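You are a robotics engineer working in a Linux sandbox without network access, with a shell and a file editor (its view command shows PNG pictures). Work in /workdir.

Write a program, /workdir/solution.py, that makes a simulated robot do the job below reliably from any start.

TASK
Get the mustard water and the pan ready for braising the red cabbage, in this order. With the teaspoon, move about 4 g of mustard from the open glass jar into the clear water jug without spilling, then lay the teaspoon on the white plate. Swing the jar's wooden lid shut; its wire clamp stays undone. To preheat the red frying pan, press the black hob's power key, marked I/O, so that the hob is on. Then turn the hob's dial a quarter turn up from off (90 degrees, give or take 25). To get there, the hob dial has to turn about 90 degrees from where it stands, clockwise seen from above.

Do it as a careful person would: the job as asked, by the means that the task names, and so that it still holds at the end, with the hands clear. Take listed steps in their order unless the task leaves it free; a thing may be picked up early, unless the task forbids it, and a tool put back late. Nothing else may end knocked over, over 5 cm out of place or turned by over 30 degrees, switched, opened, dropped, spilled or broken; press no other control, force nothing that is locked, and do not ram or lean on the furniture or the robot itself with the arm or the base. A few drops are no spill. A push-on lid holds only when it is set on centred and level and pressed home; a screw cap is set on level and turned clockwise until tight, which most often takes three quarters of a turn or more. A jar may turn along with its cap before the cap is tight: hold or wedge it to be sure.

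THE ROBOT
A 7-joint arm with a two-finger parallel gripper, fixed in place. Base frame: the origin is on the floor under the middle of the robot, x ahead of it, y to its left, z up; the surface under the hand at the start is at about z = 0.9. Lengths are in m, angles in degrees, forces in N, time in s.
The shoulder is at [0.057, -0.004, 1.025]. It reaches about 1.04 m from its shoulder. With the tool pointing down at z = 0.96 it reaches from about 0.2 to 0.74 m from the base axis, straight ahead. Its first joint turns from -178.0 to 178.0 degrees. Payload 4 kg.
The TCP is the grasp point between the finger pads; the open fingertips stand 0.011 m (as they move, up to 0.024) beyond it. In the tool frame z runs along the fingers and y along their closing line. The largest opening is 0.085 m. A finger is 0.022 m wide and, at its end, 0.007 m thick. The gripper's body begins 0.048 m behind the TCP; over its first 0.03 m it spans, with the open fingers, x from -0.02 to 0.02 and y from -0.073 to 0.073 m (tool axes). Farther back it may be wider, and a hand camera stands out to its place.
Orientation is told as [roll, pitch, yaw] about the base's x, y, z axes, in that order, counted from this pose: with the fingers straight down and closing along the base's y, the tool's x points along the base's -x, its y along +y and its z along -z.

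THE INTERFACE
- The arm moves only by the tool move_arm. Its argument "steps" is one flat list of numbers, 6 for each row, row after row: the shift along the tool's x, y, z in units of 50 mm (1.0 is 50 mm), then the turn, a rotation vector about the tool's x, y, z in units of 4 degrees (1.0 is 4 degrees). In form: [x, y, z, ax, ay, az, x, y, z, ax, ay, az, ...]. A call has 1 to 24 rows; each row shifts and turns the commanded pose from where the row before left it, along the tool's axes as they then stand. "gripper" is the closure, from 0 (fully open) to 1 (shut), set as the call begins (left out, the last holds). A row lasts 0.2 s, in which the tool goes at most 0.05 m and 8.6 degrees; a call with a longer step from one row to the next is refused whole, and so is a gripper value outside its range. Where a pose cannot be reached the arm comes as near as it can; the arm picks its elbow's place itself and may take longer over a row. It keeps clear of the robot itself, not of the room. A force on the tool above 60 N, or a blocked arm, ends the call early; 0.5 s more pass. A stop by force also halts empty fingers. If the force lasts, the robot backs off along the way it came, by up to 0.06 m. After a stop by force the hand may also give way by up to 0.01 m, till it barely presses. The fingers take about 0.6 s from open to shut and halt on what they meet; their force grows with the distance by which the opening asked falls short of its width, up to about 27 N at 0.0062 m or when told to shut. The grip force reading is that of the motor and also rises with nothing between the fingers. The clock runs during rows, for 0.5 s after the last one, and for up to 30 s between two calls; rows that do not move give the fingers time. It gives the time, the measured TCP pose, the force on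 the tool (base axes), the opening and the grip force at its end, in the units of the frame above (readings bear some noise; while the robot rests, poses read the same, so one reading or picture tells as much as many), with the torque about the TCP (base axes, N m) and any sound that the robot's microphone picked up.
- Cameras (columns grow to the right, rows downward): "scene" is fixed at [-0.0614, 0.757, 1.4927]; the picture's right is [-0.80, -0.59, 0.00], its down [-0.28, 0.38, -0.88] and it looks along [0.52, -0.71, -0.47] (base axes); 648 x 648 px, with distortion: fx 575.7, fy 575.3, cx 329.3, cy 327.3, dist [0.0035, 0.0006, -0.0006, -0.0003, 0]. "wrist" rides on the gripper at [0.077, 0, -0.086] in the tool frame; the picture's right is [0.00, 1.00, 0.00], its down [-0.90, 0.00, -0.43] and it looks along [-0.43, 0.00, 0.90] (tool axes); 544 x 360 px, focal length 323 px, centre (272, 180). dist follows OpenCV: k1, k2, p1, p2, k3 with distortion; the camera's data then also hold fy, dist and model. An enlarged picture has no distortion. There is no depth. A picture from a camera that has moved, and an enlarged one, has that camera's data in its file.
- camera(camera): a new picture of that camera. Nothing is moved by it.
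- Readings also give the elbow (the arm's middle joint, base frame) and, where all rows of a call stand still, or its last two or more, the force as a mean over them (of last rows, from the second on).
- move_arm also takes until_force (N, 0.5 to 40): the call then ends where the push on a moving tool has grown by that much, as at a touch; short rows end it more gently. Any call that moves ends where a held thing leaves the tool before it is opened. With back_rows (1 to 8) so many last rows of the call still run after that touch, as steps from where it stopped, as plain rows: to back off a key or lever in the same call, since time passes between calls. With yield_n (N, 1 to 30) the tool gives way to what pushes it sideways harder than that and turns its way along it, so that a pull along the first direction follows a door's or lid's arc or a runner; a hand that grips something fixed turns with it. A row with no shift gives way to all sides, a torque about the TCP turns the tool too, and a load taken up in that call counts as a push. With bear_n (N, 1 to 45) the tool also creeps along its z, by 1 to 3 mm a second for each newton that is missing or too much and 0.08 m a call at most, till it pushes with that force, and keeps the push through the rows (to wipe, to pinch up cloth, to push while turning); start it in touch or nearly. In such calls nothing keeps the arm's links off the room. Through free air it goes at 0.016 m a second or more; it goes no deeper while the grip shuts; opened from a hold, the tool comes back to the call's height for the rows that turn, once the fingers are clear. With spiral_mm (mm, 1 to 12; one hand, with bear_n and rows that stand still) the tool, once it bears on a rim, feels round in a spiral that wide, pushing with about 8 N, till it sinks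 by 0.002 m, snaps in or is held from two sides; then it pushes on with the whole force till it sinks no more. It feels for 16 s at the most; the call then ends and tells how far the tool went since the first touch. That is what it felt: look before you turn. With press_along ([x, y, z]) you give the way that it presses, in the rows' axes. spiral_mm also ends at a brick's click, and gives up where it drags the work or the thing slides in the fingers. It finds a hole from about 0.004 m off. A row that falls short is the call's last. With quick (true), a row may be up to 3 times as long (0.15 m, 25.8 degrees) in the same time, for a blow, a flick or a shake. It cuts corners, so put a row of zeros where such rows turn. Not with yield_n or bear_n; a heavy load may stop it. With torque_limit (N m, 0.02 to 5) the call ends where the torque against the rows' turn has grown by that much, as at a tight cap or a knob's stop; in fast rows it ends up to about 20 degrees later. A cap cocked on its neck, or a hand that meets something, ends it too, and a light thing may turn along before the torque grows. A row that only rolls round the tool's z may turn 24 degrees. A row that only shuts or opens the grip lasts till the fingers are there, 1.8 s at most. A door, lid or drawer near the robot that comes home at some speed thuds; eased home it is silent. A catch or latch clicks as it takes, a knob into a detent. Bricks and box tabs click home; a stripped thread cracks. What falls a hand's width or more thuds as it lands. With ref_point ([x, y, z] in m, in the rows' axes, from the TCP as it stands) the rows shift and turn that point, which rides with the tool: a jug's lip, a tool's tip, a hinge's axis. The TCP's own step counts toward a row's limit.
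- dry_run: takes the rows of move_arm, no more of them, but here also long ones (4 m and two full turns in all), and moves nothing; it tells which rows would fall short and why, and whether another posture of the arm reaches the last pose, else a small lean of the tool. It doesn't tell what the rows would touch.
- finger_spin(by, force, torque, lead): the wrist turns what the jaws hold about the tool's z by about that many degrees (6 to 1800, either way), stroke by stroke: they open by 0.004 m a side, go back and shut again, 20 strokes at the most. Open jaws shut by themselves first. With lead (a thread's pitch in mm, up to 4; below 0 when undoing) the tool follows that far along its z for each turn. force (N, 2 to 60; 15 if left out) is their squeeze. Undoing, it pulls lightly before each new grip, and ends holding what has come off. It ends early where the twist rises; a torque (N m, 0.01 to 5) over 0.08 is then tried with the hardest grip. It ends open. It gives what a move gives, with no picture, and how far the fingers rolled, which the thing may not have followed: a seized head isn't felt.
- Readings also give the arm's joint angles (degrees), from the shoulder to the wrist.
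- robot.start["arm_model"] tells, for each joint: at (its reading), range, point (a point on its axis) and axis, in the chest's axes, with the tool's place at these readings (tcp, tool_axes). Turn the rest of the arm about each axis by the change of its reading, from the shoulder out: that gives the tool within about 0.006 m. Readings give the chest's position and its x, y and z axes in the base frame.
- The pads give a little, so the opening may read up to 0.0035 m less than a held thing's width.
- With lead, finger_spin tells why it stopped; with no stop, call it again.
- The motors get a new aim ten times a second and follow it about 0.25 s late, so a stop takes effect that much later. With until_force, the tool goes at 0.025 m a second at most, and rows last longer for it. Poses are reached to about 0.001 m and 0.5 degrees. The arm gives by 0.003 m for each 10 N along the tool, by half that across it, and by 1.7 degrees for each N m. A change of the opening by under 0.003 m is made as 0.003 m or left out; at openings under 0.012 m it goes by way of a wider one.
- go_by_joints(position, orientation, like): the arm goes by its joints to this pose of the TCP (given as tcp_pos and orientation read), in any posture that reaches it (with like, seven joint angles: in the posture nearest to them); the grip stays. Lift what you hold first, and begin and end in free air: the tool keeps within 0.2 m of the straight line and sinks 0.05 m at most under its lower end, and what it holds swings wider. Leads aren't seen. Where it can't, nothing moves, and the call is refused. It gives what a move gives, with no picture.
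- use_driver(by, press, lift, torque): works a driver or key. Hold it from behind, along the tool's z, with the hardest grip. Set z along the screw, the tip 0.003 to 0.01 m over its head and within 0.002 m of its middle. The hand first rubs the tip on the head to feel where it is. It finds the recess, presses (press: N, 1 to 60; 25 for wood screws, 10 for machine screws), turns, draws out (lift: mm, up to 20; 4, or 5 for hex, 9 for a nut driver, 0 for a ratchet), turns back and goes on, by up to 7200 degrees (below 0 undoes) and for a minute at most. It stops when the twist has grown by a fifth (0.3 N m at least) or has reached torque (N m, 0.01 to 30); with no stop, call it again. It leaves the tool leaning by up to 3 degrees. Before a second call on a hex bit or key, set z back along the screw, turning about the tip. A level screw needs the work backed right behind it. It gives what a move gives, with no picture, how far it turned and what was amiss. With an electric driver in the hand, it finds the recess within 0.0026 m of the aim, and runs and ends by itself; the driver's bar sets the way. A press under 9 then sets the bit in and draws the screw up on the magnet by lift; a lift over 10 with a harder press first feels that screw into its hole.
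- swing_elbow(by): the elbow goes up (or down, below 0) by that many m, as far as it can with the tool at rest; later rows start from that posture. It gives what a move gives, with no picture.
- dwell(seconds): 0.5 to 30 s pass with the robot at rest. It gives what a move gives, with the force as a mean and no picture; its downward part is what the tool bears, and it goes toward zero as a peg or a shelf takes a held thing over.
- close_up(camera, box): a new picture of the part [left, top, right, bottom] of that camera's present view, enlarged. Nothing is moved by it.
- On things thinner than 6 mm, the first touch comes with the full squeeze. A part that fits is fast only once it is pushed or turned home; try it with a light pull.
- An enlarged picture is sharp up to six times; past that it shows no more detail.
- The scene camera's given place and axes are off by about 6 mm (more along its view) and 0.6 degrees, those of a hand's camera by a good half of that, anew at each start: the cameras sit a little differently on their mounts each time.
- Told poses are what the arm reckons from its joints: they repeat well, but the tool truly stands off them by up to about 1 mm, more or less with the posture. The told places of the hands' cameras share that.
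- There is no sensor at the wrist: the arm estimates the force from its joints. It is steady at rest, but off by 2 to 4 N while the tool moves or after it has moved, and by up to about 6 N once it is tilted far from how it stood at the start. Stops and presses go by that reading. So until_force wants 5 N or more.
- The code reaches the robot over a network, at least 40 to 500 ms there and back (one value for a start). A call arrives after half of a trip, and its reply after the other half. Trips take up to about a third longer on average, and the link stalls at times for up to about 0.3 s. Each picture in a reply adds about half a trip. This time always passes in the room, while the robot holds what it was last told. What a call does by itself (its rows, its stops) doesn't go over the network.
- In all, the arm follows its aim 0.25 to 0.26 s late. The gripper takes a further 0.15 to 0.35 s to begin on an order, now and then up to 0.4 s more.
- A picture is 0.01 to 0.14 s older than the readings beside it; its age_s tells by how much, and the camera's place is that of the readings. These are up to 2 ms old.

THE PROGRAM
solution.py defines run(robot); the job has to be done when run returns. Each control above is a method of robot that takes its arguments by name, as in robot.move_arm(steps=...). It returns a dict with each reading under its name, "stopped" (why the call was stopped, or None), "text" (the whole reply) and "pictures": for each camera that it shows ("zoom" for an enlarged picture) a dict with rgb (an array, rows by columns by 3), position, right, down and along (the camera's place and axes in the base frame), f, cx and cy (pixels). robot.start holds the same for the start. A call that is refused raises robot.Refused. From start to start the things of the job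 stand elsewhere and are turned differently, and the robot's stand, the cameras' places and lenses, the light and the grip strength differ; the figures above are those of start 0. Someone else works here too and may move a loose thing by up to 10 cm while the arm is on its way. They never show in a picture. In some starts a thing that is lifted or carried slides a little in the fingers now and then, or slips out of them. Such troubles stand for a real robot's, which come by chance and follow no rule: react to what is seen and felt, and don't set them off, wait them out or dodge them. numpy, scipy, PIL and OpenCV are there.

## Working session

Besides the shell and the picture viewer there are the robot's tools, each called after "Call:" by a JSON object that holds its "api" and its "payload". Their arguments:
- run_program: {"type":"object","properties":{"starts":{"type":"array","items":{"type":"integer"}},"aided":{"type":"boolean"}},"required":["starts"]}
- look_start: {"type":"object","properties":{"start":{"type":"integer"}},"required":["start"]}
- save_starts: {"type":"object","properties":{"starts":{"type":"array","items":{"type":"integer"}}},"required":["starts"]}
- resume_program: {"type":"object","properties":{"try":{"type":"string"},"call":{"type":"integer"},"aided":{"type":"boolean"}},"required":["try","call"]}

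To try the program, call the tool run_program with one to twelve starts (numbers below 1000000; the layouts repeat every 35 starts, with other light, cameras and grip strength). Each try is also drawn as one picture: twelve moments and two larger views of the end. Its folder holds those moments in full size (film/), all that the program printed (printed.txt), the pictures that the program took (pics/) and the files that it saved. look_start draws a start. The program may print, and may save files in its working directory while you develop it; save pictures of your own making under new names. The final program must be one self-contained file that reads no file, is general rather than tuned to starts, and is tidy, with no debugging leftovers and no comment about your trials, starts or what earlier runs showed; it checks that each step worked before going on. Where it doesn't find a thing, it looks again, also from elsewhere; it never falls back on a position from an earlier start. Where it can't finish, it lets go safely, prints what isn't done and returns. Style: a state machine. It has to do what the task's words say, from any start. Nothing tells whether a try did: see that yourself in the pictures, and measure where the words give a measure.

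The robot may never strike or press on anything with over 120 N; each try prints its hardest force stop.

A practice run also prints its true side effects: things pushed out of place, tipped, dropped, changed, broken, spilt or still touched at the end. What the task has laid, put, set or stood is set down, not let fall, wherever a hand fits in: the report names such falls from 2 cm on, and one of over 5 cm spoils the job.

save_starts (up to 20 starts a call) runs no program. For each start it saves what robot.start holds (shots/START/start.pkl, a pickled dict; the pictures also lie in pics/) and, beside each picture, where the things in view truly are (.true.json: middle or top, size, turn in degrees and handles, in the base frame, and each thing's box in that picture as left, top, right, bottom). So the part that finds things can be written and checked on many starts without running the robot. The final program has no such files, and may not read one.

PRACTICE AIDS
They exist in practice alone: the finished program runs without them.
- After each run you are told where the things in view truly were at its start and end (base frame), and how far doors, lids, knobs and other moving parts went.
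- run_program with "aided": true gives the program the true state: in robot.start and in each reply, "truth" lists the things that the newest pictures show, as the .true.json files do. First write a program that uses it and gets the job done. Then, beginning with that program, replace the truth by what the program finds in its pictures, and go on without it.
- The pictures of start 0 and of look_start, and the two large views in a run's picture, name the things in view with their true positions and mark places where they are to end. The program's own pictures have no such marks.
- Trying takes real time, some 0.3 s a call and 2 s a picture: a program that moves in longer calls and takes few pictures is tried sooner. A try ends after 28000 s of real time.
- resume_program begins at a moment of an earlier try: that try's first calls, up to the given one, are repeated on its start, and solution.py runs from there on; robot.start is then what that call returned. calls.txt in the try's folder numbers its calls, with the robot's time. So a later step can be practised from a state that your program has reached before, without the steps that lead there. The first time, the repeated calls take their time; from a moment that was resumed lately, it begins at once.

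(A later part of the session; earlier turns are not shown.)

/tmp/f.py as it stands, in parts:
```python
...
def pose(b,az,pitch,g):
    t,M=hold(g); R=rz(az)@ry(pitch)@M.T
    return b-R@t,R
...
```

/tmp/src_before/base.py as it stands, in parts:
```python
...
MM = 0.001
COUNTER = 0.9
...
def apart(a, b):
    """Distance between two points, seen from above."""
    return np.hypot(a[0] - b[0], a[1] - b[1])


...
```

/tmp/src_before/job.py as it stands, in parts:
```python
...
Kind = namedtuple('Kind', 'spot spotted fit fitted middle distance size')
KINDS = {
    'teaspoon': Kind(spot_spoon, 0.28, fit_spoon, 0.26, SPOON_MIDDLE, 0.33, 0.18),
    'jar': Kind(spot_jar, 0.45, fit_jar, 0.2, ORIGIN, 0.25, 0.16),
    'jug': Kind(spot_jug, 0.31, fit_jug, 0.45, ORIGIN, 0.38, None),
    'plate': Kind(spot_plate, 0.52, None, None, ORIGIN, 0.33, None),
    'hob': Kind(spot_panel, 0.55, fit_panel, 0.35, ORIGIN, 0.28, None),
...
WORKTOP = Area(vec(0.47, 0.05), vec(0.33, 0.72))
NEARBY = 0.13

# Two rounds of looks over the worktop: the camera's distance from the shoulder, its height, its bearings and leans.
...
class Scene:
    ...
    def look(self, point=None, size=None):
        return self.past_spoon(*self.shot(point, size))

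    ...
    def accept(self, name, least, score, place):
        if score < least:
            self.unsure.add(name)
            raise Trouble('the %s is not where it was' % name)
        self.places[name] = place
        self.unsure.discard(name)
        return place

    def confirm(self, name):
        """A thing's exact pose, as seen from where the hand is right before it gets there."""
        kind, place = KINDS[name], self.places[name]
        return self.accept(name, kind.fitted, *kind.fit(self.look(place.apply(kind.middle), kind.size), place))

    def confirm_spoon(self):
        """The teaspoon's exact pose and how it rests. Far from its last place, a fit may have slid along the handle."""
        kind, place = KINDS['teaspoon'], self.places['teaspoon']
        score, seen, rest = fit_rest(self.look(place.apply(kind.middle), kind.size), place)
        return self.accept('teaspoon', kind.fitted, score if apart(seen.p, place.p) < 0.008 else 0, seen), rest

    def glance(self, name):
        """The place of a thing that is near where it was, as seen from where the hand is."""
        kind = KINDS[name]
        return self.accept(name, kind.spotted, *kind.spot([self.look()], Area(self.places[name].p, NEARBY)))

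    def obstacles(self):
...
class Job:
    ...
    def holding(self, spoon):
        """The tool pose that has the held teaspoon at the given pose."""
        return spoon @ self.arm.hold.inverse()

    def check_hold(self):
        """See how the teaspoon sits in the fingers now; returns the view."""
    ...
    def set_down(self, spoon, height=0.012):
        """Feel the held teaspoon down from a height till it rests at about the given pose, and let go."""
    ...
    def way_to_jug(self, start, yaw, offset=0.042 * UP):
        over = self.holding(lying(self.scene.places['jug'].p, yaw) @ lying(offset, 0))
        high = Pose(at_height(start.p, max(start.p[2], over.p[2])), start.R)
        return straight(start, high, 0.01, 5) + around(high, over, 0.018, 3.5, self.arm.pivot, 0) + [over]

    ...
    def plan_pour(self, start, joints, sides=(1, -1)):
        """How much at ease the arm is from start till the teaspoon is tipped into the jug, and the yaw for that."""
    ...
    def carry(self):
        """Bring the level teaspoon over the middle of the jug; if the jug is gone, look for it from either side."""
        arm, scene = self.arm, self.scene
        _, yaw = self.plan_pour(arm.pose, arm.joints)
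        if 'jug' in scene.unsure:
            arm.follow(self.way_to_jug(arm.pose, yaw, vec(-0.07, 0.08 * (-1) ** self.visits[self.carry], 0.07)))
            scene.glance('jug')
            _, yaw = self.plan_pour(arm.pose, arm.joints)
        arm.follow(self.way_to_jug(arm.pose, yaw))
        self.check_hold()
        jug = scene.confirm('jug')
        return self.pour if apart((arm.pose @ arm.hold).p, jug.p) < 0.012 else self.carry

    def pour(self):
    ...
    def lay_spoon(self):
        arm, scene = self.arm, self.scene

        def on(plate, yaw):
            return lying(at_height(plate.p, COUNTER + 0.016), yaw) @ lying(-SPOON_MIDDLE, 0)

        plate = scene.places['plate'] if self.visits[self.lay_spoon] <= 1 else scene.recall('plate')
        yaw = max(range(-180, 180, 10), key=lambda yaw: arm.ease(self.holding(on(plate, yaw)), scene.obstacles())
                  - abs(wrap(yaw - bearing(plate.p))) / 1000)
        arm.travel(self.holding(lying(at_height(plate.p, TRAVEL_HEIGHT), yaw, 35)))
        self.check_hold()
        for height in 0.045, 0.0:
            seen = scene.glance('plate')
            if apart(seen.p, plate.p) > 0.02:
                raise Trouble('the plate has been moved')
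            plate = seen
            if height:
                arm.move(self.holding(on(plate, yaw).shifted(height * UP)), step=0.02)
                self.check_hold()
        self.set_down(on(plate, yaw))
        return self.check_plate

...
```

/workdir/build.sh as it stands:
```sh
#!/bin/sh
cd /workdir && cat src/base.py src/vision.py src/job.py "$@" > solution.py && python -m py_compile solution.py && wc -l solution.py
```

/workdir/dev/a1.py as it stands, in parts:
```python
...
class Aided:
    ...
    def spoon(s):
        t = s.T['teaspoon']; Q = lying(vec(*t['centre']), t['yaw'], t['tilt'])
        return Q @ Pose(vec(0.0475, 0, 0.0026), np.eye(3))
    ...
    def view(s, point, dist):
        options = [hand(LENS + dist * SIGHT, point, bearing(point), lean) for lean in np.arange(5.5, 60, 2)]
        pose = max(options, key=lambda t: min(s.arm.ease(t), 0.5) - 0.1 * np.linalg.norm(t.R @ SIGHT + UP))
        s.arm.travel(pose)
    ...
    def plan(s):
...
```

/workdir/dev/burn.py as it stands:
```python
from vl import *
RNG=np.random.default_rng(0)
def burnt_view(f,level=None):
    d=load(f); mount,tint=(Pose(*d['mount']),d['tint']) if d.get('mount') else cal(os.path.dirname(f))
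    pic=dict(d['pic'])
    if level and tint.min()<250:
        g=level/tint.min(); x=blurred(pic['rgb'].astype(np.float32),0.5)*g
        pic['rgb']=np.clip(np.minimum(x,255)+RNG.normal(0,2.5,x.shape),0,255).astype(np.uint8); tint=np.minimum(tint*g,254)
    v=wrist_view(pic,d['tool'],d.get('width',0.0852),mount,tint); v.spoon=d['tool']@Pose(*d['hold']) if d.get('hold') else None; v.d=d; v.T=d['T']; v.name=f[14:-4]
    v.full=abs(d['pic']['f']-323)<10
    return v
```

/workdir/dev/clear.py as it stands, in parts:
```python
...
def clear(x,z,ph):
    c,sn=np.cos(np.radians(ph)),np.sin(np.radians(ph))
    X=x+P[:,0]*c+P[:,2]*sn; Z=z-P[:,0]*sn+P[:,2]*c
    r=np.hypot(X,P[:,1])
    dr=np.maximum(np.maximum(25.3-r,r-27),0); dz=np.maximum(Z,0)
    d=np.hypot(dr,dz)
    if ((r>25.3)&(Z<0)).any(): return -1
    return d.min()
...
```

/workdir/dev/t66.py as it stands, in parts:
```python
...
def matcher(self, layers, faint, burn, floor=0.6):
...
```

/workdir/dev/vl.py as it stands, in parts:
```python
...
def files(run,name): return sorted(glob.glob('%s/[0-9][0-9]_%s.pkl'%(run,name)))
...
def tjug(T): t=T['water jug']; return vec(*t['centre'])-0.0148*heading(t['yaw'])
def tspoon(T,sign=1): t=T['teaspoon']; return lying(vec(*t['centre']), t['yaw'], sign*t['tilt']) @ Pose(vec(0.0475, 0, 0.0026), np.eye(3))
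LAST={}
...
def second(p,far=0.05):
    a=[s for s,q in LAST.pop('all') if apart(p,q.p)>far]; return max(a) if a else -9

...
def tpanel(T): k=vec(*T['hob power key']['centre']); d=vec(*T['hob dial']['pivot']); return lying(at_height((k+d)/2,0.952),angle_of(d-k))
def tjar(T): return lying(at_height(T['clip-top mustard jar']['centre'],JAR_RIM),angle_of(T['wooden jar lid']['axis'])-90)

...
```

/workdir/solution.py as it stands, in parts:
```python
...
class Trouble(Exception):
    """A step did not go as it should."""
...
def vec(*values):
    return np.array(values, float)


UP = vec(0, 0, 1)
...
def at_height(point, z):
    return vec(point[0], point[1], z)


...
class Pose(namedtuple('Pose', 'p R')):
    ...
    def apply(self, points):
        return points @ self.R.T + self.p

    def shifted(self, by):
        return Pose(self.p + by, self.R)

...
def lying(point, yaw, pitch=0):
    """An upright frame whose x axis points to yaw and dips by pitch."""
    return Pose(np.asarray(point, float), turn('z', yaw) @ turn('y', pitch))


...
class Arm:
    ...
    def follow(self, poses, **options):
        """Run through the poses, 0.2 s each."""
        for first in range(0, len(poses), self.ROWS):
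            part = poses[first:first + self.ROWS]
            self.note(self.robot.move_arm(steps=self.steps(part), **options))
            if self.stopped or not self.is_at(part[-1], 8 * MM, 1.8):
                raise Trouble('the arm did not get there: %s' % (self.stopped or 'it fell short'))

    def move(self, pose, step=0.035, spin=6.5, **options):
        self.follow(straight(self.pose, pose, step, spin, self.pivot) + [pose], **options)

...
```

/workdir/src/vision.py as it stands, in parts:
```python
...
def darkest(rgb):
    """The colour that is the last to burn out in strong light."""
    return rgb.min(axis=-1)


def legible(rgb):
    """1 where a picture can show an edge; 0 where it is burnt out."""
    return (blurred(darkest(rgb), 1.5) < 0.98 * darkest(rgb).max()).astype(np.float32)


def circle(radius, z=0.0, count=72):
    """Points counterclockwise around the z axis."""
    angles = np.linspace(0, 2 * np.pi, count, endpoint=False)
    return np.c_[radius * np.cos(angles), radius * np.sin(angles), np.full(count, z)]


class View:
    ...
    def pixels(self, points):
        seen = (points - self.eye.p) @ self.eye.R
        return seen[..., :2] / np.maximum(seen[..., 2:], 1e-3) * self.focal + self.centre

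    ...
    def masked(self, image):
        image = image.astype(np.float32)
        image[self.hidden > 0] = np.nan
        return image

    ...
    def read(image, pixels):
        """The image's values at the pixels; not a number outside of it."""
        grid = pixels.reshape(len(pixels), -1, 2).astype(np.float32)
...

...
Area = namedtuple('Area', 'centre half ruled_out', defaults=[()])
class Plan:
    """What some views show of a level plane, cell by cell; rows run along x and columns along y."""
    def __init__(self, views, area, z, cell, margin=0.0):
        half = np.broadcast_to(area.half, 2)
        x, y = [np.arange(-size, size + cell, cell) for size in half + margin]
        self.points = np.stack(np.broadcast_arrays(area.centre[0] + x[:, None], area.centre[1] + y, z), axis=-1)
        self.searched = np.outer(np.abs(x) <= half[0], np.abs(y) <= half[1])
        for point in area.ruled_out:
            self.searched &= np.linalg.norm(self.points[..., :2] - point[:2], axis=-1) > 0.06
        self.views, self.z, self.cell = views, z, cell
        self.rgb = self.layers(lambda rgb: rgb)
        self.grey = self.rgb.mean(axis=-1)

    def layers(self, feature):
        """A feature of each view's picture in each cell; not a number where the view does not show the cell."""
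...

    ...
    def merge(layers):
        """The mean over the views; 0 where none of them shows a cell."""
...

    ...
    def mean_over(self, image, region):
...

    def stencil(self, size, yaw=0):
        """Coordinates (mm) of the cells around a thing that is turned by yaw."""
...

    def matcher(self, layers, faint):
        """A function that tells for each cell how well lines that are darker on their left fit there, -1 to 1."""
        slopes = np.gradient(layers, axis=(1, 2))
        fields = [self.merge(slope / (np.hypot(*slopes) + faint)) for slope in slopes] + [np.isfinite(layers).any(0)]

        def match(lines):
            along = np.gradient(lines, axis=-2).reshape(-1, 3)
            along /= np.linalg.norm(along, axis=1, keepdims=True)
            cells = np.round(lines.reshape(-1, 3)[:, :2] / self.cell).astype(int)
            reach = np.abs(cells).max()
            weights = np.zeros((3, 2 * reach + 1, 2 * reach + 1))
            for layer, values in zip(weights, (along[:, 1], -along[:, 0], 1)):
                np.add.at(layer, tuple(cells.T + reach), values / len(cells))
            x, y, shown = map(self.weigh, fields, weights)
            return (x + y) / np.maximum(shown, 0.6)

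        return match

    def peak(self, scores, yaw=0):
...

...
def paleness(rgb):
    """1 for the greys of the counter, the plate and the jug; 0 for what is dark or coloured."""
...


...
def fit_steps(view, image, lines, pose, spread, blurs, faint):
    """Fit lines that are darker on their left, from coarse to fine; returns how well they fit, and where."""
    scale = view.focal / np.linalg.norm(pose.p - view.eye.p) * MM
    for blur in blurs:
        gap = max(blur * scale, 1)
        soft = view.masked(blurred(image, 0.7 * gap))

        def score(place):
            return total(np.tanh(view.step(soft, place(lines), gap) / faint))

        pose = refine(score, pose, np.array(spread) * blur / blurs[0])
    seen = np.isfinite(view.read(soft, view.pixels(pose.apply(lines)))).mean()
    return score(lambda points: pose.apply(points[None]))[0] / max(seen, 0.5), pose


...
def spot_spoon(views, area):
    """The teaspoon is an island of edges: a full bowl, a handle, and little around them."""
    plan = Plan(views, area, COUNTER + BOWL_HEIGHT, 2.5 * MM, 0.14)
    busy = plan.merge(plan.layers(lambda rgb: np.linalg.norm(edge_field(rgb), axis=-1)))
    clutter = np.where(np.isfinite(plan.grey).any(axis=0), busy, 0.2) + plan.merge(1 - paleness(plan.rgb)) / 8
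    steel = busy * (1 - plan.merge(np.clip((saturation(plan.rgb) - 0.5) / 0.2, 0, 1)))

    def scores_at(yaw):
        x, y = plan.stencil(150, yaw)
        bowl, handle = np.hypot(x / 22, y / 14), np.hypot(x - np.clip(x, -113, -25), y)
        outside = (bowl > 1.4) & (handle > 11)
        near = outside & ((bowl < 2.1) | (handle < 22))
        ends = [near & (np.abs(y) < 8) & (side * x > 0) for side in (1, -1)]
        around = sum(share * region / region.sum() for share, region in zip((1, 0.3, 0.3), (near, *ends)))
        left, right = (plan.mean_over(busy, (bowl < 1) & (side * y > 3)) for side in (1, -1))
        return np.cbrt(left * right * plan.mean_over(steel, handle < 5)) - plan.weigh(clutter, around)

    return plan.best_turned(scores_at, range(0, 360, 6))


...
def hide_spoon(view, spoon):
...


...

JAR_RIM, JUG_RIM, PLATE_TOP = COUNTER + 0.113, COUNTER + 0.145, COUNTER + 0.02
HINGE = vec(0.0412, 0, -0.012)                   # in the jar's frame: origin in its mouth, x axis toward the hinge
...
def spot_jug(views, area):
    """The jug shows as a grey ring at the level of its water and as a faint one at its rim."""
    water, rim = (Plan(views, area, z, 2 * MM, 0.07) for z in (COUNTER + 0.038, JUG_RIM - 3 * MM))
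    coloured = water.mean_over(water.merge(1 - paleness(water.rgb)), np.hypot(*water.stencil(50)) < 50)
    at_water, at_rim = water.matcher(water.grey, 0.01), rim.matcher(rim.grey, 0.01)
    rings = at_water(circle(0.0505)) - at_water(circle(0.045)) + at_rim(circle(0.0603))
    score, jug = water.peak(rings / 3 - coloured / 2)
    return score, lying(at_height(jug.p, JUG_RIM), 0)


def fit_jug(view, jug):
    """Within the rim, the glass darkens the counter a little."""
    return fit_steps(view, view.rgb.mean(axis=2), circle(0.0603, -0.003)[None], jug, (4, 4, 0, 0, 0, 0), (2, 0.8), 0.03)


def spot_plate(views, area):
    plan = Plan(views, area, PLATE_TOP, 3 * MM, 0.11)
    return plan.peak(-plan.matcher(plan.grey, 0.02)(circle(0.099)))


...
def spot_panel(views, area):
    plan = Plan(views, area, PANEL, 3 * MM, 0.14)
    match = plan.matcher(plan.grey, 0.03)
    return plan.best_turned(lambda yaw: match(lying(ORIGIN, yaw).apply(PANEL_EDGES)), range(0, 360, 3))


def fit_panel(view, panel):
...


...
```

View /workdir/view/a.png

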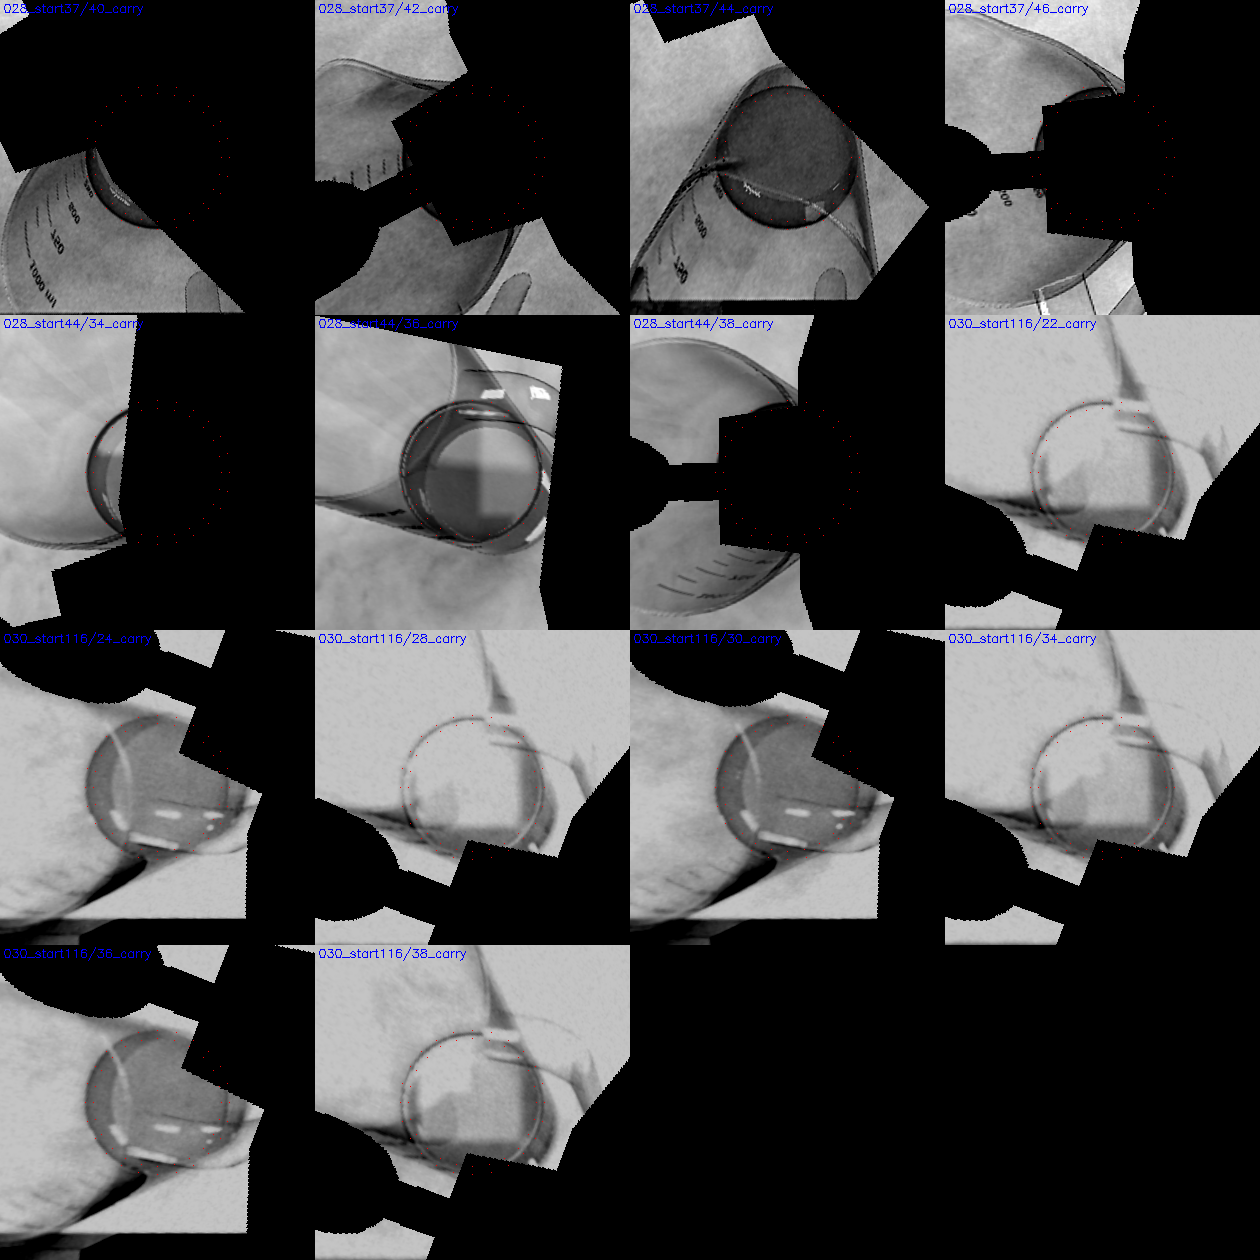

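```bash
cd /workdir/dev && cat > t68.py <<'E'
from t66 import *
data=[]
for f in G('carry'):
    if f[14:17] not in('028','030','027'): continue
    v=burnt_view(f)
    if v.full:
        hide_spoon(v,v.spoon)
        if apart(v.spoon.p,tjug(v.T))>0.1 and 'start37/40' not in f and 'start44/34' not in f: data.append(('side',[v]))
for r in [r for r in runs if r[14:17] in ('027','030')][::2]+['/workdir/runs/030_start116']:
    fs=files(r,'look_around')
    data+= [('survey',[burnt_view(f) for f in fs[:6]]),('hover',[burnt_view(fs[6])])]
res={}
for kind,vs in data:
    t=tjug(vs[-1].T); area=WORKTOP if kind=='survey' else Area(t,0.13)
    water, rim = (Plan(vs, area, z, 2 * MM, 0.07) for z in (COUNTER + 0.038, JUG_RIM - 3 * MM))
    coloured = water.mean_over(water.merge(1 - paleness(water.rgb)), np.hypot(*water.stencil(50)) < 50)
    at_water, at_rim = (matcher(p,p.layers(darkest),0.01,1) for p in (water,rim))
    R=at_rim(circle(0.0603)); W={r:at_water(circle(r*MM)) for r in (45,46,47,48,50.5,51.5)}
    for ro in 50.5,51.5:
      for ri in 45,46,47,48:
        for w in 1,0.5:
            LAST.clear(); s,p=water.peak((W[ro]-W[ri]+w*R)/(2+w)-coloured/2); ok=apart(p.p,t)<0.012
            res.setdefault((ro,ri,w),{}).setdefault(kind,[]).append((s if ok else 0,second(t) if ok else s))
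for k,r in res.items():
    print(k,' | '.join('%s low %s med %.2f neg %.2f'%(kind,np.sort(np.array(x)[:,0])[:3],np.median(np.array(x)[:,0]),np.array(x)[:,1].max()) for kind,x in r.items()))
E
time python t68.py
```

```text
(50.5, 45, 1) side low [0.   0.23 0.25] med 0.27 neg 0.28 | survey low [0.44 0.44 0.47] med 0.53 neg 0.27 | hover low [0.8  0.8  0.81] med 0.82 neg 0.19
(50.5, 45, 0.5) side low [0.34 0.34 0.35] med 0.37 neg 0.33 | survey low [0.44 0.44 0.47] med 0.53 neg 0.26 | hover low [0.79 0.79 0.8 ] med 0.81 neg 0.20
(50.5, 46, 1) side low [0. 0. 0.] med 0.21 neg 0.28 | survey low [0.4  0.4  0.44] med 0.51 neg 0.25 | hover low [0.83 0.83 0.83] med 0.84 neg 0.17
(50.5, 46, 0.5) side low [0. 0. 0.] med 0.31 neg 0.32 | survey low [0.41 0.41 0.45] med 0.50 neg 0.24 | hover low [0.83 0.83 0.83] med 0.84 neg 0.19
(50.5, 47, 1) side low [0.17 0.17 0.18] med 0.24 neg 0.25 | survey low [0.36 0.36 0.42] med 0.48 neg 0.25 | hover low [0.78 0.79 0.79] med 0.80 neg 0.15
(50.5, 47, 0.5) side low [0.27 0.27 0.27] med 0.29 neg 0.28 | survey low [0.37 0.37 0.41] med 0.46 neg 0.23 | hover low [0.77 0.78 0.79] med 0.80 neg 0.16
(50.5, 48, 1) side low [0. 0. 0.] med 0.24 neg 0.18 | survey low [0.28 0.28 0.28] med 0.35 neg 0.22 | hover low [0.53 0.54 0.56] med 0.57 neg 0.12
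(50.5, 48, 0.5) side low [0.15 0.15 0.17] med 0.28 neg 0.19 | survey low [0.25 0.25 0.27] med 0.31 neg 0.20 | hover low [0.47 0.48 0.5 ] med 0.52 neg 0.14
(51.5, 45, 1) side low [0.   0.24 0.26] med 0.27 neg 0.29 | survey low [0.45 0.45 0.47] med 0.53 neg 0.29 | hover low [0.73 0.74 0.74] med 0.77 neg 0.19
(51.5, 45, 0.5) side low [0.32 0.33 0.33] med 0.37 neg 0.33 | survey low [0.46 0.46 0.49] med 0.53 neg 0.28 | hover low [0.71 0.72 0.72] med 0.76 neg 0.20
(51.5, 46, 1) side low [0.21 0.21 0.22] med 0.29 neg 0.29 | survey low [0.41 0.41 0.44] med 0.51 neg 0.26 | hover low [0.77 0.77 0.77] med 0.79 neg 0.16
(51.5, 46, 0.5) side low [0.31 0.32 0.32] med 0.35 neg 0.33 | survey low [0.42 0.42 0.46] med 0.50 neg 0.26 | hover low [0.76 0.76 0.76] med 0.79 neg 0.19
(51.5, 47, 1) side low [0.   0.17 0.19] med 0.33 neg 0.27 | survey low [0.38 0.38 0.41] med 0.49 neg 0.25 | hover low [0.72 0.73 0.73] med 0.76 neg 0.14
(51.5, 47, 0.5) side low [0.27 0.27 0.28] med 0.39 neg 0.31 | survey low [0.38 0.38 0.41] med 0.47 neg 0.25 | hover low [0.7  0.71 0.71] med 0.75 neg 0.16
(51.5, 48, 1) side low [0. 0. 0.] med 0.31 neg 0.21 | survey low [0.3  0.31 0.31] med 0.35 neg 0.24 | hover low [0.49 0.49 0.5 ] med 0.51 neg 0.15
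(51.5, 48, 0.5) side low [0.18 0.19 0.2 ] med 0.33 neg 0.24 | survey low [0.26 0.27 0.28] med 0.32 neg 0.21 | hover low [0.42 0.42 0.43] med 0.44 neg 0.17
real	0m17.549s
user	0m17.779s
sys	0m0.432s
```

```bash
cd /workdir && python - <<'E'
p='src/vision.py'; s=open(p).read()
def rep(a,b):
    global s
    assert s.count(a)==1,(a,s.count(a)); s=s.replace(a,b)
rep('''        self.grey = self.rgb.mean(axis=-1)

''','''
''')
rep('''        fields = [self.merge(slope / (np.hypot(*slopes) + faint)) for slope in slopes] + [np.isfinite(layers).any(0)]
''','''        fields = [self.merge(slope / (np.hypot(*slopes) + faint)) for slope in slopes]
        fields.append(np.nan_to_num(self.layers(legible)).max(axis=0))
''')
rep('''    def matcher(self, layers, faint):
        """A function that tells for each cell how well lines that are darker on their left fit there, -1 to 1."""
        slopes = np.gradient(layers, axis=(1, 2))
''','''    def matcher(self, layers, faint):
        """A function that tells for each cell how well lines that are darker on their left fit there, -1 to 1."""
        slopes = np.gradient(layers, axis=(1, 2))
''')
rep('''    seen = np.isfinite(view.read(soft, view.pixels(pose.apply(lines)))).mean()
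    return score(lambda points: pose.apply(points[None]))[0] / max(seen, 0.5), pose
''','''    seen = np.nan_to_num(view.read(view.masked(legible(view.rgb)), view.pixels(pose.apply(lines)))).mean()
    return score(lambda points: pose.apply(points[None]))[0] / max(seen, 0.35), pose
''')
rep("np.where(np.isfinite(plan.grey).any(axis=0), busy, 0.2)","np.where(np.isfinite(plan.rgb[..., 0]).any(axis=0), busy, 0.2)")
rep('''    water, rim = (Plan(views, area, z, 2 * MM, 0.07) for z in (COUNTER + 0.038, JUG_RIM - 3 * MM))
''','''    water, rim = (Plan(views, area, z, 2 * MM, 0.07) for z in (WATER, JUG_RIM - 3 * MM))
''')
rep('''    at_water, at_rim = water.matcher(water.grey, 0.01), rim.matcher(rim.grey, 0.01)
    rings = at_water(circle(0.0505)) - at_water(circle(0.045)) + at_rim(circle(0.0603))
    score, jug = water.peak(rings / 3 - coloured / 2)
''','''    at_water, at_rim = (plan.matcher(plan.layers(darkest), 0.01) for plan in (water, rim))
    rings = 0.4 * (at_water(circle(0.0505)) - at_water(circle(0.045))) + 0.2 * at_rim(circle(0.0603))
    score, jug = water.peak(rings - coloured / 2)
''')
rep('''    """Within the rim, the glass darkens the counter a little."""
    return fit_steps(view, view.rgb.mean(axis=2), circle(0.0603, -0.003)[None], jug, (4, 4, 0, 0, 0, 0), (2, 0.8), 0.03)
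''','''    """Within the rim the glass darkens the counter a little, and the water darkens it some more."""
    rings = np.array([circle(0.0603, -0.003), circle(0.0505, WATER - JUG_RIM)])
    return fit_steps(view, darkest(view.rgb), rings, jug, (4, 4, 0, 0, 0, 0), (2, 0.8), 0.03)
''')
rep("plan.matcher(plan.grey, 0.02)(circle(0.099))","plan.matcher(plan.layers(darkest), 0.02)(circle(0.099))")
rep("match = plan.matcher(plan.grey, 0.03)","match = plan.matcher(plan.rgb.mean(axis=-1), 0.03)")
rep("JAR_RIM, JUG_RIM, PLATE_TOP = COUNTER + 0.113, COUNTER + 0.145, COUNTER + 0.02","JAR_RIM, JUG_RIM, WATER, PLATE_TOP = COUNTER + vec(0.113, 0.145, 0.038, 0.02)")
open(p,'w').write(s)
p='src/job.py'; s=open(p).read()
rep("Kind(spot_jug, 0.31, fit_jug, 0.45,","Kind(spot_jug, 0.35, fit_jug, 0.39,")
rep('''        """The place of a thing that is near where it was, as seen from where the hand is."""
        kind = KINDS[name]
        return self.accept(name, kind.spotted, *kind.spot([self.look()], Area(self.places[name].p, NEARBY)))
''','''        """How far a thing has moved, as seen from where the hand is. To tell that it has stayed, a faint sight will do."""
        kind, place = KINDS[name], self.places[name]
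        score, seen = kind.spot([self.look()], Area(place.p, NEARBY))
        moved = apart(seen.p, place.p)
        self.accept(name, kind.spotted / 2 if moved < STAYED else kind.spotted, score, seen)
        return moved
''')
rep("NEARBY = 0.13\n","NEARBY, STAYED = 0.13, 0.008                     # how far a thing may have been moved; and how far it may seem to have\n")
rep("score if apart(seen.p, place.p) < 0.008 else 0","score if apart(seen.p, place.p) < STAYED else 0")
rep('''        _, yaw = self.plan_pour(arm.pose, arm.joints)
        if 'jug' in scene.unsure:
            arm.follow(self.way_to_jug(arm.pose, yaw, vec(-0.07, 0.08 * (-1) ** self.visits[self.carry], 0.07)))
            scene.glance('jug')
            _, yaw = self.plan_pour(arm.pose, arm.joints)
        arm.follow(self.way_to_jug(arm.pose, yaw))
        self.check_hold()
        jug = scene.confirm('jug')
''','''        _, yaw = self.plan_pour(arm.pose, arm.joints)
        stayed = False
        if 'jug' in scene.unsure:
            arm.follow(self.way_to_jug(arm.pose, yaw, vec(-0.07, 0.08 * (-1) ** self.visits[self.carry], 0.07)))
            stayed = scene.glance('jug') < STAYED
            _, yaw = self.plan_pour(arm.pose, arm.joints)
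        arm.follow(self.way_to_jug(arm.pose, yaw))
        self.check_hold()
        jug = scene.places['jug'] if stayed else scene.confirm('jug')
''')
rep('''"""Bring the level teaspoon over the middle of the jug; if the jug is gone, look for it from either side."""''','''"""Bring the level teaspoon over the middle of the jug; if that does not show, look for it from either side."""''')
rep('''        for height in 0.045, 0.0:
            seen = scene.glance('plate')
            if apart(seen.p, plate.p) > 0.02:
                raise Trouble('the plate has been moved')
            plate = seen
            if height:
                arm.move(self.holding(on(plate, yaw).shifted(height * UP)), step=0.02)
                self.check_hold()
        self.set_down(on(plate, yaw))
''','''        arm.move(self.holding(on(plate_below(), yaw).shifted(0.045 * UP)), step=0.02)
        self.check_hold()
        self.set_down(on(plate_below(), yaw))
''')
rep('''        plate = scene.places['plate'] if self.visits''','''        def plate_below():
            if scene.glance('plate') > 0.02:
                raise Trouble('the plate has been moved')
            return scene.places['plate']

        plate = scene.places['plate'] if self.visits''')
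open(p,'w').write(s)
E
grep -n "\.grey" src/*.py; awk 'length>120{print FILENAME": "FNR}' src/*.py; ./build.sh dev/hook.py; python -c "import ast;ast.parse(open('solution.py').read())"
cd dev && cat > t69.py <<'E'
from burn import *
runs=[r for r in sorted(glob.glob('/workdir/runs/0[23]*')) if r[14:17] in ('027','030')]
for level in None,275:
  R={}
  def add(k,*v): R.setdefault(k,[]).append(v)
  for r in runs[::2]+['/workdir/runs/030_start116']:
    fs=files(r,'look_around'); vs=[burnt_view(f,level) for f in fs[:6]]; T=vs[-1].T
    for k,fn,t in ('s:panel',spot_panel,tpanel(T).p),('s:jar',spot_jar,tjar(T).p),('s:spoon',spot_spoon,tspoon(T).p),('s:jug',spot_jug,tjug(T)):
        LAST.clear(); s,p=fn(vs,WORKTOP); ok=apart(p.p,t)<0.02; add(k,s if ok else 0,second(t,0.1) if ok else s)
    v=burnt_view(fs[6],level); add('f:jug',fit_jug(v,lying(at_height(tjug(T),JUG_RIM),0))[0],0)
    for f in files(r,'check_hob')+files(r,'press_key')+files(r,'turn_dial'):
        v=burnt_view(f,level)
        if v.full:
            t=tpanel(v.T); add('f:panel',fit_panel(v,t)[0],fit_panel(v,t.shifted(vec(0.03,0.02,0)))[0])
            if 'check' in f: LAST.clear(); s,p=spot_panel([v],Area(t.p,0.13)); add('h:panel',s,second(t.p))
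  print('level',level)
  for k,x in R.items(): x=np.array(x); print('  ',k,'low',np.sort(x[:,0])[:4],'med %.2f'%np.median(x[:,0]),'neg',np.sort(x[:,1])[-3:])
E
time python t69.py
```

```text
src/job.py: 143
1551 solution.py
level None
   s:panel low [0.58 0.58 0.79 0.83] med 0.85 neg [0.41 0.41 0.42]
   s:jar low [0.73 0.75 0.76 0.76] med 0.76 neg [0.38 0.41 0.41]
   s:spoon low [0.47 0.48 0.5  0.51] med 0.54 neg [0.38 0.47 0.47]
   s:jug low [0.44 0.44 0.47 0.48] med 0.53 neg [0.25 0.25 0.26]
   f:jug low [0.94 0.95 0.95 0.95] med 0.95 neg [0. 0. 0.]
   f:panel low [0.56 0.57 0.57 0.57] med 0.65 neg [0.17 0.18 0.18]
   h:panel low [0.78 0.79 0.79 0.79] med 0.81 neg [0.51 0.53 0.53]
level 275
   s:panel low [0.58 0.58 0.76 0.78] med 0.82 neg [0.45 0.45 0.46]
   s:jar low [0.7  0.72 0.72 0.73] med 0.74 neg [0.4  0.41 0.41]
   s:spoon low [0.5  0.51 0.54 0.55] med 0.59 neg [0.46 0.47 0.47]
   s:jug low [0.44 0.44 0.45 0.47] med 0.51 neg [0.26 0.26 0.26]
   f:jug low [0.93 0.94 0.94 0.94] med 0.95 neg [0. 0. 0.]
   f:panel low [0.54 0.54 0.54 0.55] med 0.62 neg [0.18 0.19 0.19]
   h:panel low [0.8 0.8 0.8 0.8] med 0.82 neg [0.52 0.52 0.54]
real	3m43.025s
user	3m42.989s
sys	0m1.765s
```

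```bash
cd /workdir && python - <<'E'
p='src/job.py'; s=open(p).read()
a='"""How far a thing has moved, as seen from where the hand is. To tell that it has stayed, a faint sight will do."""'
assert a in s
s=s.replace(a,'"""How far a thing has moved, as seen from where the hand is; a faint sight will do if it has stayed."""')
open(p,'w').write(s)
E
awk 'length>120{print FILENAME": "FNR}' src/*.py; ./build.sh dev/hook.py; df -h /workdir | tail -1
```

```text
1551 solution.py
/dev/vda        252G  5.2G   76G   7% /
```

Call:
{"api": "run_program", "payload": {"starts": [116,357,387,436,351,465], "aided": true}}

```text
start 116: the program ran to its end; ended at 235 s after 119 calls; force stops 0; side effects: none; picture: runs/035_start116/film.png
truly, at the start (base frame, m): teaspoon middle [0.435, 0.257, 0.907], turned -21.0 degrees; clip-top mustard jar middle [0.7, 0.301, 0.957], turned -76.0 degrees; water jug middle [0.343, -0.015, 0.972], turned -101.0 degrees; side plate middle [0.437, -0.247, 0.91], turned -99.0 degrees; wooden jar lid middle [0.72, 0.222, 1.022], turned to 125.0 degrees (shut 0.0, open 125.0); hob power key middle [0.637, -0.195, 0.952], slid to -0.0 (shut 0.0, open 0.002); hob dial middle [0.637, -0.385, 0.965], turned to 0.0 degrees (shut 0.0, open 235.0)
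truly, at the end (base frame, m): teaspoon middle [0.435, -0.248, 0.913], turned 50.0 degrees; clip-top mustard jar middle [0.7, 0.301, 0.957], turned -76.0 degrees; water jug middle [0.343, -0.015, 0.972], turned -101.0 degrees; side plate middle [0.437, -0.247, 0.91], turned -99.0 degrees; wooden jar lid middle [0.7, 0.3, 1.022], turned to -0.0 degrees (shut 0.0, open 125.0); hob power key middle [0.637, -0.195, 0.952], slid to -0.0 (shut 0.0, open 0.002); hob dial middle [0.637, -0.385, 0.965], turned to 90.1 degrees (shut 0.0, open 235.0); red frying pan middle [0.796, -0.389, 0.995], turned -108.0 degrees; glass hob middle [0.785, -0.3, 0.926], turned -90.0 degrees; silicone turner middle [0.697, -0.065, 0.908], turned 180.0 degrees; red cabbage shred middle [0.963, -0.059, 0.954], turned -123.0 degrees
truly, parts that move: wooden jar lid turns from 0 (shut) to 125 (open) degrees: 125 at the start, -0 to 125 on the way, -0 at the end; hob power key slides from 0 (shut) to 2 (open) mm: -0 at the start, -0 to 1 on the way, -0 at the end; hob dial turns from 0 (shut) to 235 (open) degrees: 0 at the start, 0 to 90.1 on the way, 90.1 at the end; wire clamp lever turns from 0 (shut) to 155 (open) degrees: 155 at the start, 152 to 155 on the way, 152 at the end; wire clamp loop turns from 0 (shut) to 235 (open) degrees: 235 at the start, 235 to 235 on the way, 235 at the end; wire clamp bow slides from 0 (shut) to 9 (open) mm: -0 at the start, -0 to -0 on the way, -0 at the end; utensil drawer slides from 0 (shut) to 340 (open) mm: 0 at the start, 0 to 0 on the way, 0 at the end
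carry: the jug is not where it was
All done.

start 357: the program ran to its end; ended at 237 s after 131 calls; force stops 0; side effects: none; picture: runs/035_start357/film.png
truly, at the start (base frame, m): teaspoon middle [0.241, 0.399, 0.907], turned 85.0 degrees; clip-top mustard jar middle [0.65, 0.351, 0.957], turned -76.0 degrees; water jug middle [0.334, 0.111, 0.972], turned 121.0 degrees; side plate middle [0.362, -0.226, 0.91], turned 36.0 degrees; wooden jar lid middle [0.67, 0.272, 1.022], turned to 125.0 degrees (shut 0.0, open 125.0); hob power key middle [0.587, -0.145, 0.952], slid to -0.0 (shut 0.0, open 0.002); hob dial middle [0.587, -0.335, 0.965], turned to 0.0 degrees (shut 0.0, open 235.0)
truly, at the end (base frame, m): clip-top mustard jar middle [0.65, 0.351, 0.957], turned -76.0 degrees; water jug middle [0.334, 0.111, 0.972], turned 121.0 degrees; side plate middle [0.362, -0.226, 0.91], turned 36.0 degrees; wooden jar lid middle [0.65, 0.35, 1.021], turned to -0.0 degrees (shut 0.0, open 125.0); hob power key middle [0.587, -0.145, 0.952], slid to -0.0 (shut 0.0, open 0.002); hob dial middle [0.587, -0.335, 0.965], turned to 90.1 degrees (shut 0.0, open 235.0); red frying pan middle [0.746, -0.339, 0.995], turned -108.0 degrees; glass hob middle [0.735, -0.25, 0.926], turned -90.0 degrees; silicone turner middle [0.647, -0.015, 0.908], turned -180.0 degrees; linen drawer middle [0.406, -0.327, 0.768], slid to 0.0 (shut 0.0, open 0.34); red cabbage shred middle [0.913, -0.009, 0.954], turned -123.0 degrees
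truly, parts that move: wooden jar lid turns from 0 (shut) to 125 (open) degrees: 125 at the start, -0 to 125 on the way, -0 at the end; hob power key slides from 0 (shut) to 2 (open) mm: -0 at the start, -0 to 0.8 on the way, -0 at the end; hob dial turns from 0 (shut) to 235 (open) degrees: 0 at the start, 0 to 90.1 on the way, 90.1 at the end; wire clamp lever turns from 0 (shut) to 155 (open) degrees: 155 at the start, 154.1 to 155 on the way, 154.1 at the end; wire clamp loop turns from 0 (shut) to 235 (open) degrees: 235 at the start, 235 to 235 on the way, 235 at the end; wire clamp bow slides from 0 (shut) to 9 (open) mm: -0 at the start, -0 to -0 on the way, -0 at the end; utensil drawer slides from 0 (shut) to 340 (open) mm: 0 at the start, 0 to 0 on the way, 0 at the end; linen drawer slides from 0 (shut) to 340 (open) mm: 0 at the start, 0 to 0 on the way, 0 at the end
All done.

start 387: the program ran to its end; ended at 265 s after 124 calls; force stops 0; side effects: none; picture: runs/035_start387/film.png
truly, at the start (base frame, m): teaspoon middle [0.296, 0.474, 0.907], turned -48.0 degrees; clip-top mustard jar middle [0.65, 0.351, 0.957], turned -76.0 degrees; water jug middle [0.316, 0.108, 0.972], turned -161.0 degrees; side plate middle [0.348, -0.113, 0.91], turned -91.0 degrees; wooden jar lid middle [0.67, 0.272, 1.022], turned to 125.0 degrees (shut 0.0, open 125.0); hob power key middle [0.587, -0.145, 0.952], slid to -0.0 (shut 0.0, open 0.002); hob dial middle [0.587, -0.335, 0.965], turned to 0.0 degrees (shut 0.0, open 235.0); silicone turner middle [0.647, -0.015, 0.908], turned 180.0 degrees
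truly, at the end (base frame, m): teaspoon middle [0.351, -0.113, 0.913], turned 69.0 degrees; clip-top mustard jar middle [0.65, 0.351, 0.957], turned -76.0 degrees; water jug middle [0.316, 0.108, 0.972], turned -161.0 degrees; side plate middle [0.348, -0.113, 0.91], turned -91.0 degrees; wooden jar lid middle [0.65, 0.35, 1.021], turned to -0.0 degrees (shut 0.0, open 125.0); hob power key middle [0.587, -0.145, 0.952], slid to -0.0 (shut 0.0, open 0.002); hob dial middle [0.587, -0.335, 0.965], turned to 90.0 degrees (shut 0.0, open 235.0); red frying pan middle [0.746, -0.339, 0.995], turned -108.0 degrees; glass hob middle [0.735, -0.25, 0.926], turned -90.0 degrees; silicone turner middle [0.647, -0.015, 0.908], turned 180.0 degrees; linen drawer middle [0.406, -0.327, 0.768], slid to 0.0 (shut 0.0, open 0.34); red cabbage shred middle [0.913, -0.009, 0.954], turned -123.0 degrees
truly, parts that move: wooden jar lid turns from 0 (shut) to 125 (open) degrees: 125 at the start, -0 to 125 on the way, -0 at the end; hob power key slides from 0 (shut) to 2 (open) mm: -0 at the start, -0 to 0.9 on the way, -0 at the end; hob dial turns from 0 (shut) to 235 (open) degrees: 0 at the start, 0 to 90 on the way, 90 at the end; wire clamp lever turns from 0 (shut) to 155 (open) degrees: 155 at the start, 153.3 to 155 on the way, 153.3 at the end; wire clamp loop turns from 0 (shut) to 235 (open) degrees: 235 at the start, 235 to 235 on the way, 235 at the end; wire clamp bow slides from 0 (shut) to 9 (open) mm: -0 at the start, -0 to -0 on the way, -0 at the end; utensil drawer slides from 0 (shut) to 340 (open) mm: 0 at the start, 0 to 0 on the way, 0 at the end; linen drawer slides from 0 (shut) to 340 (open) mm: 0 at the start, 0 to 0 on the way, 0 at the end
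turn_spoon: the teaspoon is not where it was
All done.

start 436: the program ran to its end; ended at 268 s after 137 calls; force stops 0; side effects: none; picture: runs/035_start436/film.png
truly, at the start (base frame, m): teaspoon middle [0.232, 0.254, 0.907], turned 92.0 degrees; clip-top mustard jar middle [0.65, 0.351, 0.957], turned -76.0 degrees; water jug middle [0.367, 0.073, 0.972], turned 175.0 degrees; side plate middle [0.351, -0.226, 0.91], turned 76.0 degrees; wooden jar lid middle [0.67, 0.272, 1.022], turned to 125.0 degrees (shut 0.0, open 125.0); hob power key middle [0.587, -0.145, 0.952], slid to -0.0 (shut 0.0, open 0.002); hob dial middle [0.587, -0.335, 0.965], turned to 0.0 degrees (shut 0.0, open 235.0); silicone turner middle [0.647, -0.015, 0.908], turned 180.0 degrees
truly, at the end (base frame, m): teaspoon middle [0.351, -0.226, 0.913], turned 61.0 degrees; clip-top mustard jar middle [0.65, 0.351, 0.957], turned -76.0 degrees; water jug middle [0.367, 0.073, 0.972], turned 175.0 degrees; side plate middle [0.351, -0.226, 0.91], turned 76.0 degrees; wooden jar lid middle [0.65, 0.35, 1.021], turned to -0.0 degrees (shut 0.0, open 125.0); hob power key middle [0.587, -0.145, 0.952], slid to -0.0 (shut 0.0, open 0.002); hob dial middle [0.587, -0.335, 0.965], turned to 89.8 degrees (shut 0.0, open 235.0); red frying pan middle [0.746, -0.339, 0.995], turned -108.0 degrees; glass hob middle [0.735, -0.25, 0.926], turned -90.0 degrees; silicone turner middle [0.647, -0.015, 0.908], turned 180.0 degrees
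truly, parts that move: wooden jar lid turns from 0 (shut) to 125 (open) degrees: 125 at the start, -0 to 125 on the way, -0 at the end; hob power key slides from 0 (shut) to 2 (open) mm: -0 at the start, -0 to 1 on the way, -0 at the end; hob dial turns from 0 (shut) to 235 (open) degrees: 0 at the start, 0 to 89.8 on the way, 89.8 at the end; wire clamp lever turns from 0 (shut) to 155 (open) degrees: 155 at the start, 154 to 155 on the way, 154 at the end; wire clamp loop turns from 0 (shut) to 235 (open) degrees: 235 at the start, 235 to 235 on the way, 235 at the end; wire clamp bow slides from 0 (shut) to 9 (open) mm: -0 at the start, -0 to -0 on the way, -0 at the end
All done.

start 351: the program ran to its end; ended at 243 s after 135 calls; force stops 0; side effects: none; picture: runs/035_start351/film.png
truly, at the start (base frame, m): teaspoon middle [0.329, 0.429, 0.907], turned 22.0 degrees; clip-top mustard jar middle [0.65, 0.351, 0.957], turned -76.0 degrees; water jug middle [0.32, 0.128, 0.972], turned -171.0 degrees; side plate middle [0.38, -0.205, 0.91], turned -172.0 degrees; wooden jar lid middle [0.67, 0.272, 1.022], turned to 125.0 degrees (shut 0.0, open 125.0); hob power key middle [0.587, -0.145, 0.952], slid to -0.0 (shut 0.0, open 0.002); hob dial middle [0.587, -0.335, 0.965], turned to 0.0 degrees (shut 0.0, open 235.0); silicone turner middle [0.647, -0.015, 0.908], turned 180.0 degrees
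truly, at the end (base frame, m): teaspoon middle [0.381, -0.205, 0.913], turned 60.0 degrees; clip-top mustard jar middle [0.65, 0.351, 0.957], turned -76.0 degrees; water jug middle [0.32, 0.128, 0.972], turned -171.0 degrees; side plate middle [0.38, -0.205, 0.91], turned -172.0 degrees; wooden jar lid middle [0.65, 0.35, 1.021], turned to -0.0 degrees (shut 0.0, open 125.0); hob power key middle [0.587, -0.145, 0.952], slid to -0.0 (shut 0.0, open 0.002); hob dial middle [0.587, -0.335, 0.965], turned to 90.2 degrees (shut 0.0, open 235.0); red frying pan middle [0.746, -0.339, 0.995], turned -108.0 degrees; glass hob middle [0.735, -0.25, 0.926], turned -90.0 degrees; silicone turner middle [0.647, -0.015, 0.908], turned 180.0 degrees
truly, parts that move: wooden jar lid turns from 0 (shut) to 125 (open) degrees: 125 at the start, -0 to 125 on the way, -0 at the end; hob power key slides from 0 (shut) to 2 (open) mm: -0 at the start, -0 to 1 on the way, -0 at the end; hob dial turns from 0 (shut) to 235 (open) degrees: 0 at the start, 0 to 90.2 on the way, 90.2 at the end; wire clamp lever turns from 0 (shut) to 155 (open) degrees: 155 at the start, 153.6 to 155 on the way, 153.6 at the end; wire clamp loop turns from 0 (shut) to 235 (open) degrees: 235 at the start, 235 to 235 on the way, 235 at the end; wire clamp bow slides from 0 (shut) to 9 (open) mm: -0 at the start, -0 to -0 on the way, -0 at the end
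All done.

start 465: the program ran to its end; ended at 244 s after 129 calls; force stops 0; side effects: none; picture: runs/035_start465/film.png
truly, at the start (base frame, m): teaspoon middle [0.343, 0.405, 0.907], turned 142.0 degrees; clip-top mustard jar middle [0.65, 0.351, 0.957], turned -76.0 degrees; water jug middle [0.327, 0.206, 0.972], turned -13.0 degrees; side plate middle [0.393, -0.252, 0.91], turned 13.0 degrees; wooden jar lid middle [0.67, 0.272, 1.022], turned to 125.0 degrees (shut 0.0, open 125.0); hob power key middle [0.587, -0.145, 0.952], slid to -0.0 (shut 0.0, open 0.002); hob dial middle [0.587, -0.335, 0.965], turned to 0.0 degrees (shut 0.0, open 235.0); silicone turner middle [0.647, -0.015, 0.908], turned 180.0 degrees; heap of mustard middle [0.595, 0.294, 0.927]; hot dog bun middle [0.656, 0.24, 0.931]; little mustard dish middle [0.595, 0.293, 0.918], turned -92.0 degrees; frankfurter sausage middle [0.65, 0.247, 0.927]
truly, at the end (base frame, m): teaspoon middle [0.393, -0.253, 0.913], turned 60.0 degrees; clip-top mustard jar middle [0.65, 0.351, 0.957], turned -76.0 degrees; water jug middle [0.327, 0.206, 0.972], turned -13.0 degrees; side plate middle [0.393, -0.252, 0.91], turned 13.0 degrees; wooden jar lid middle [0.65, 0.35, 1.021], turned to -0.0 degrees (shut 0.0, open 125.0); hob power key middle [0.587, -0.145, 0.952], slid to -0.0 (shut 0.0, open 0.002); hob dial middle [0.587, -0.335, 0.965], turned to 90.0 degrees (shut 0.0, open 235.0); red frying pan middle [0.746, -0.339, 0.995], turned -108.0 degrees; glass hob middle [0.735, -0.25, 0.926], turned -90.0 degrees; silicone turner middle [0.647, -0.015, 0.908], turned 180.0 degrees
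truly, parts that move: wooden jar lid turns from 0 (shut) to 125 (open) degrees: 125 at the start, -0 to 125 on the way, -0 at the end; hob power key slides from 0 (shut) to 2 (open) mm: -0 at the start, -0 to 0.9 on the way, -0 at the end; hob dial turns from 0 (shut) to 235 (open) degrees: 0 at the start, 0 to 90 on the way, 90 at the end; wire clamp lever turns from 0 (shut) to 155 (open) degrees: 155 at the start, 153.8 to 155 on the way, 153.8 at the end; wire clamp loop turns from 0 (shut) to 235 (open) degrees: 235 at the start, 235 to 235 on the way, 235 at the end; wire clamp bow slides from 0 (shut) to 9 (open) mm: -0 at the start, -0 to -0 on the way, -0 at the end
All done.
```

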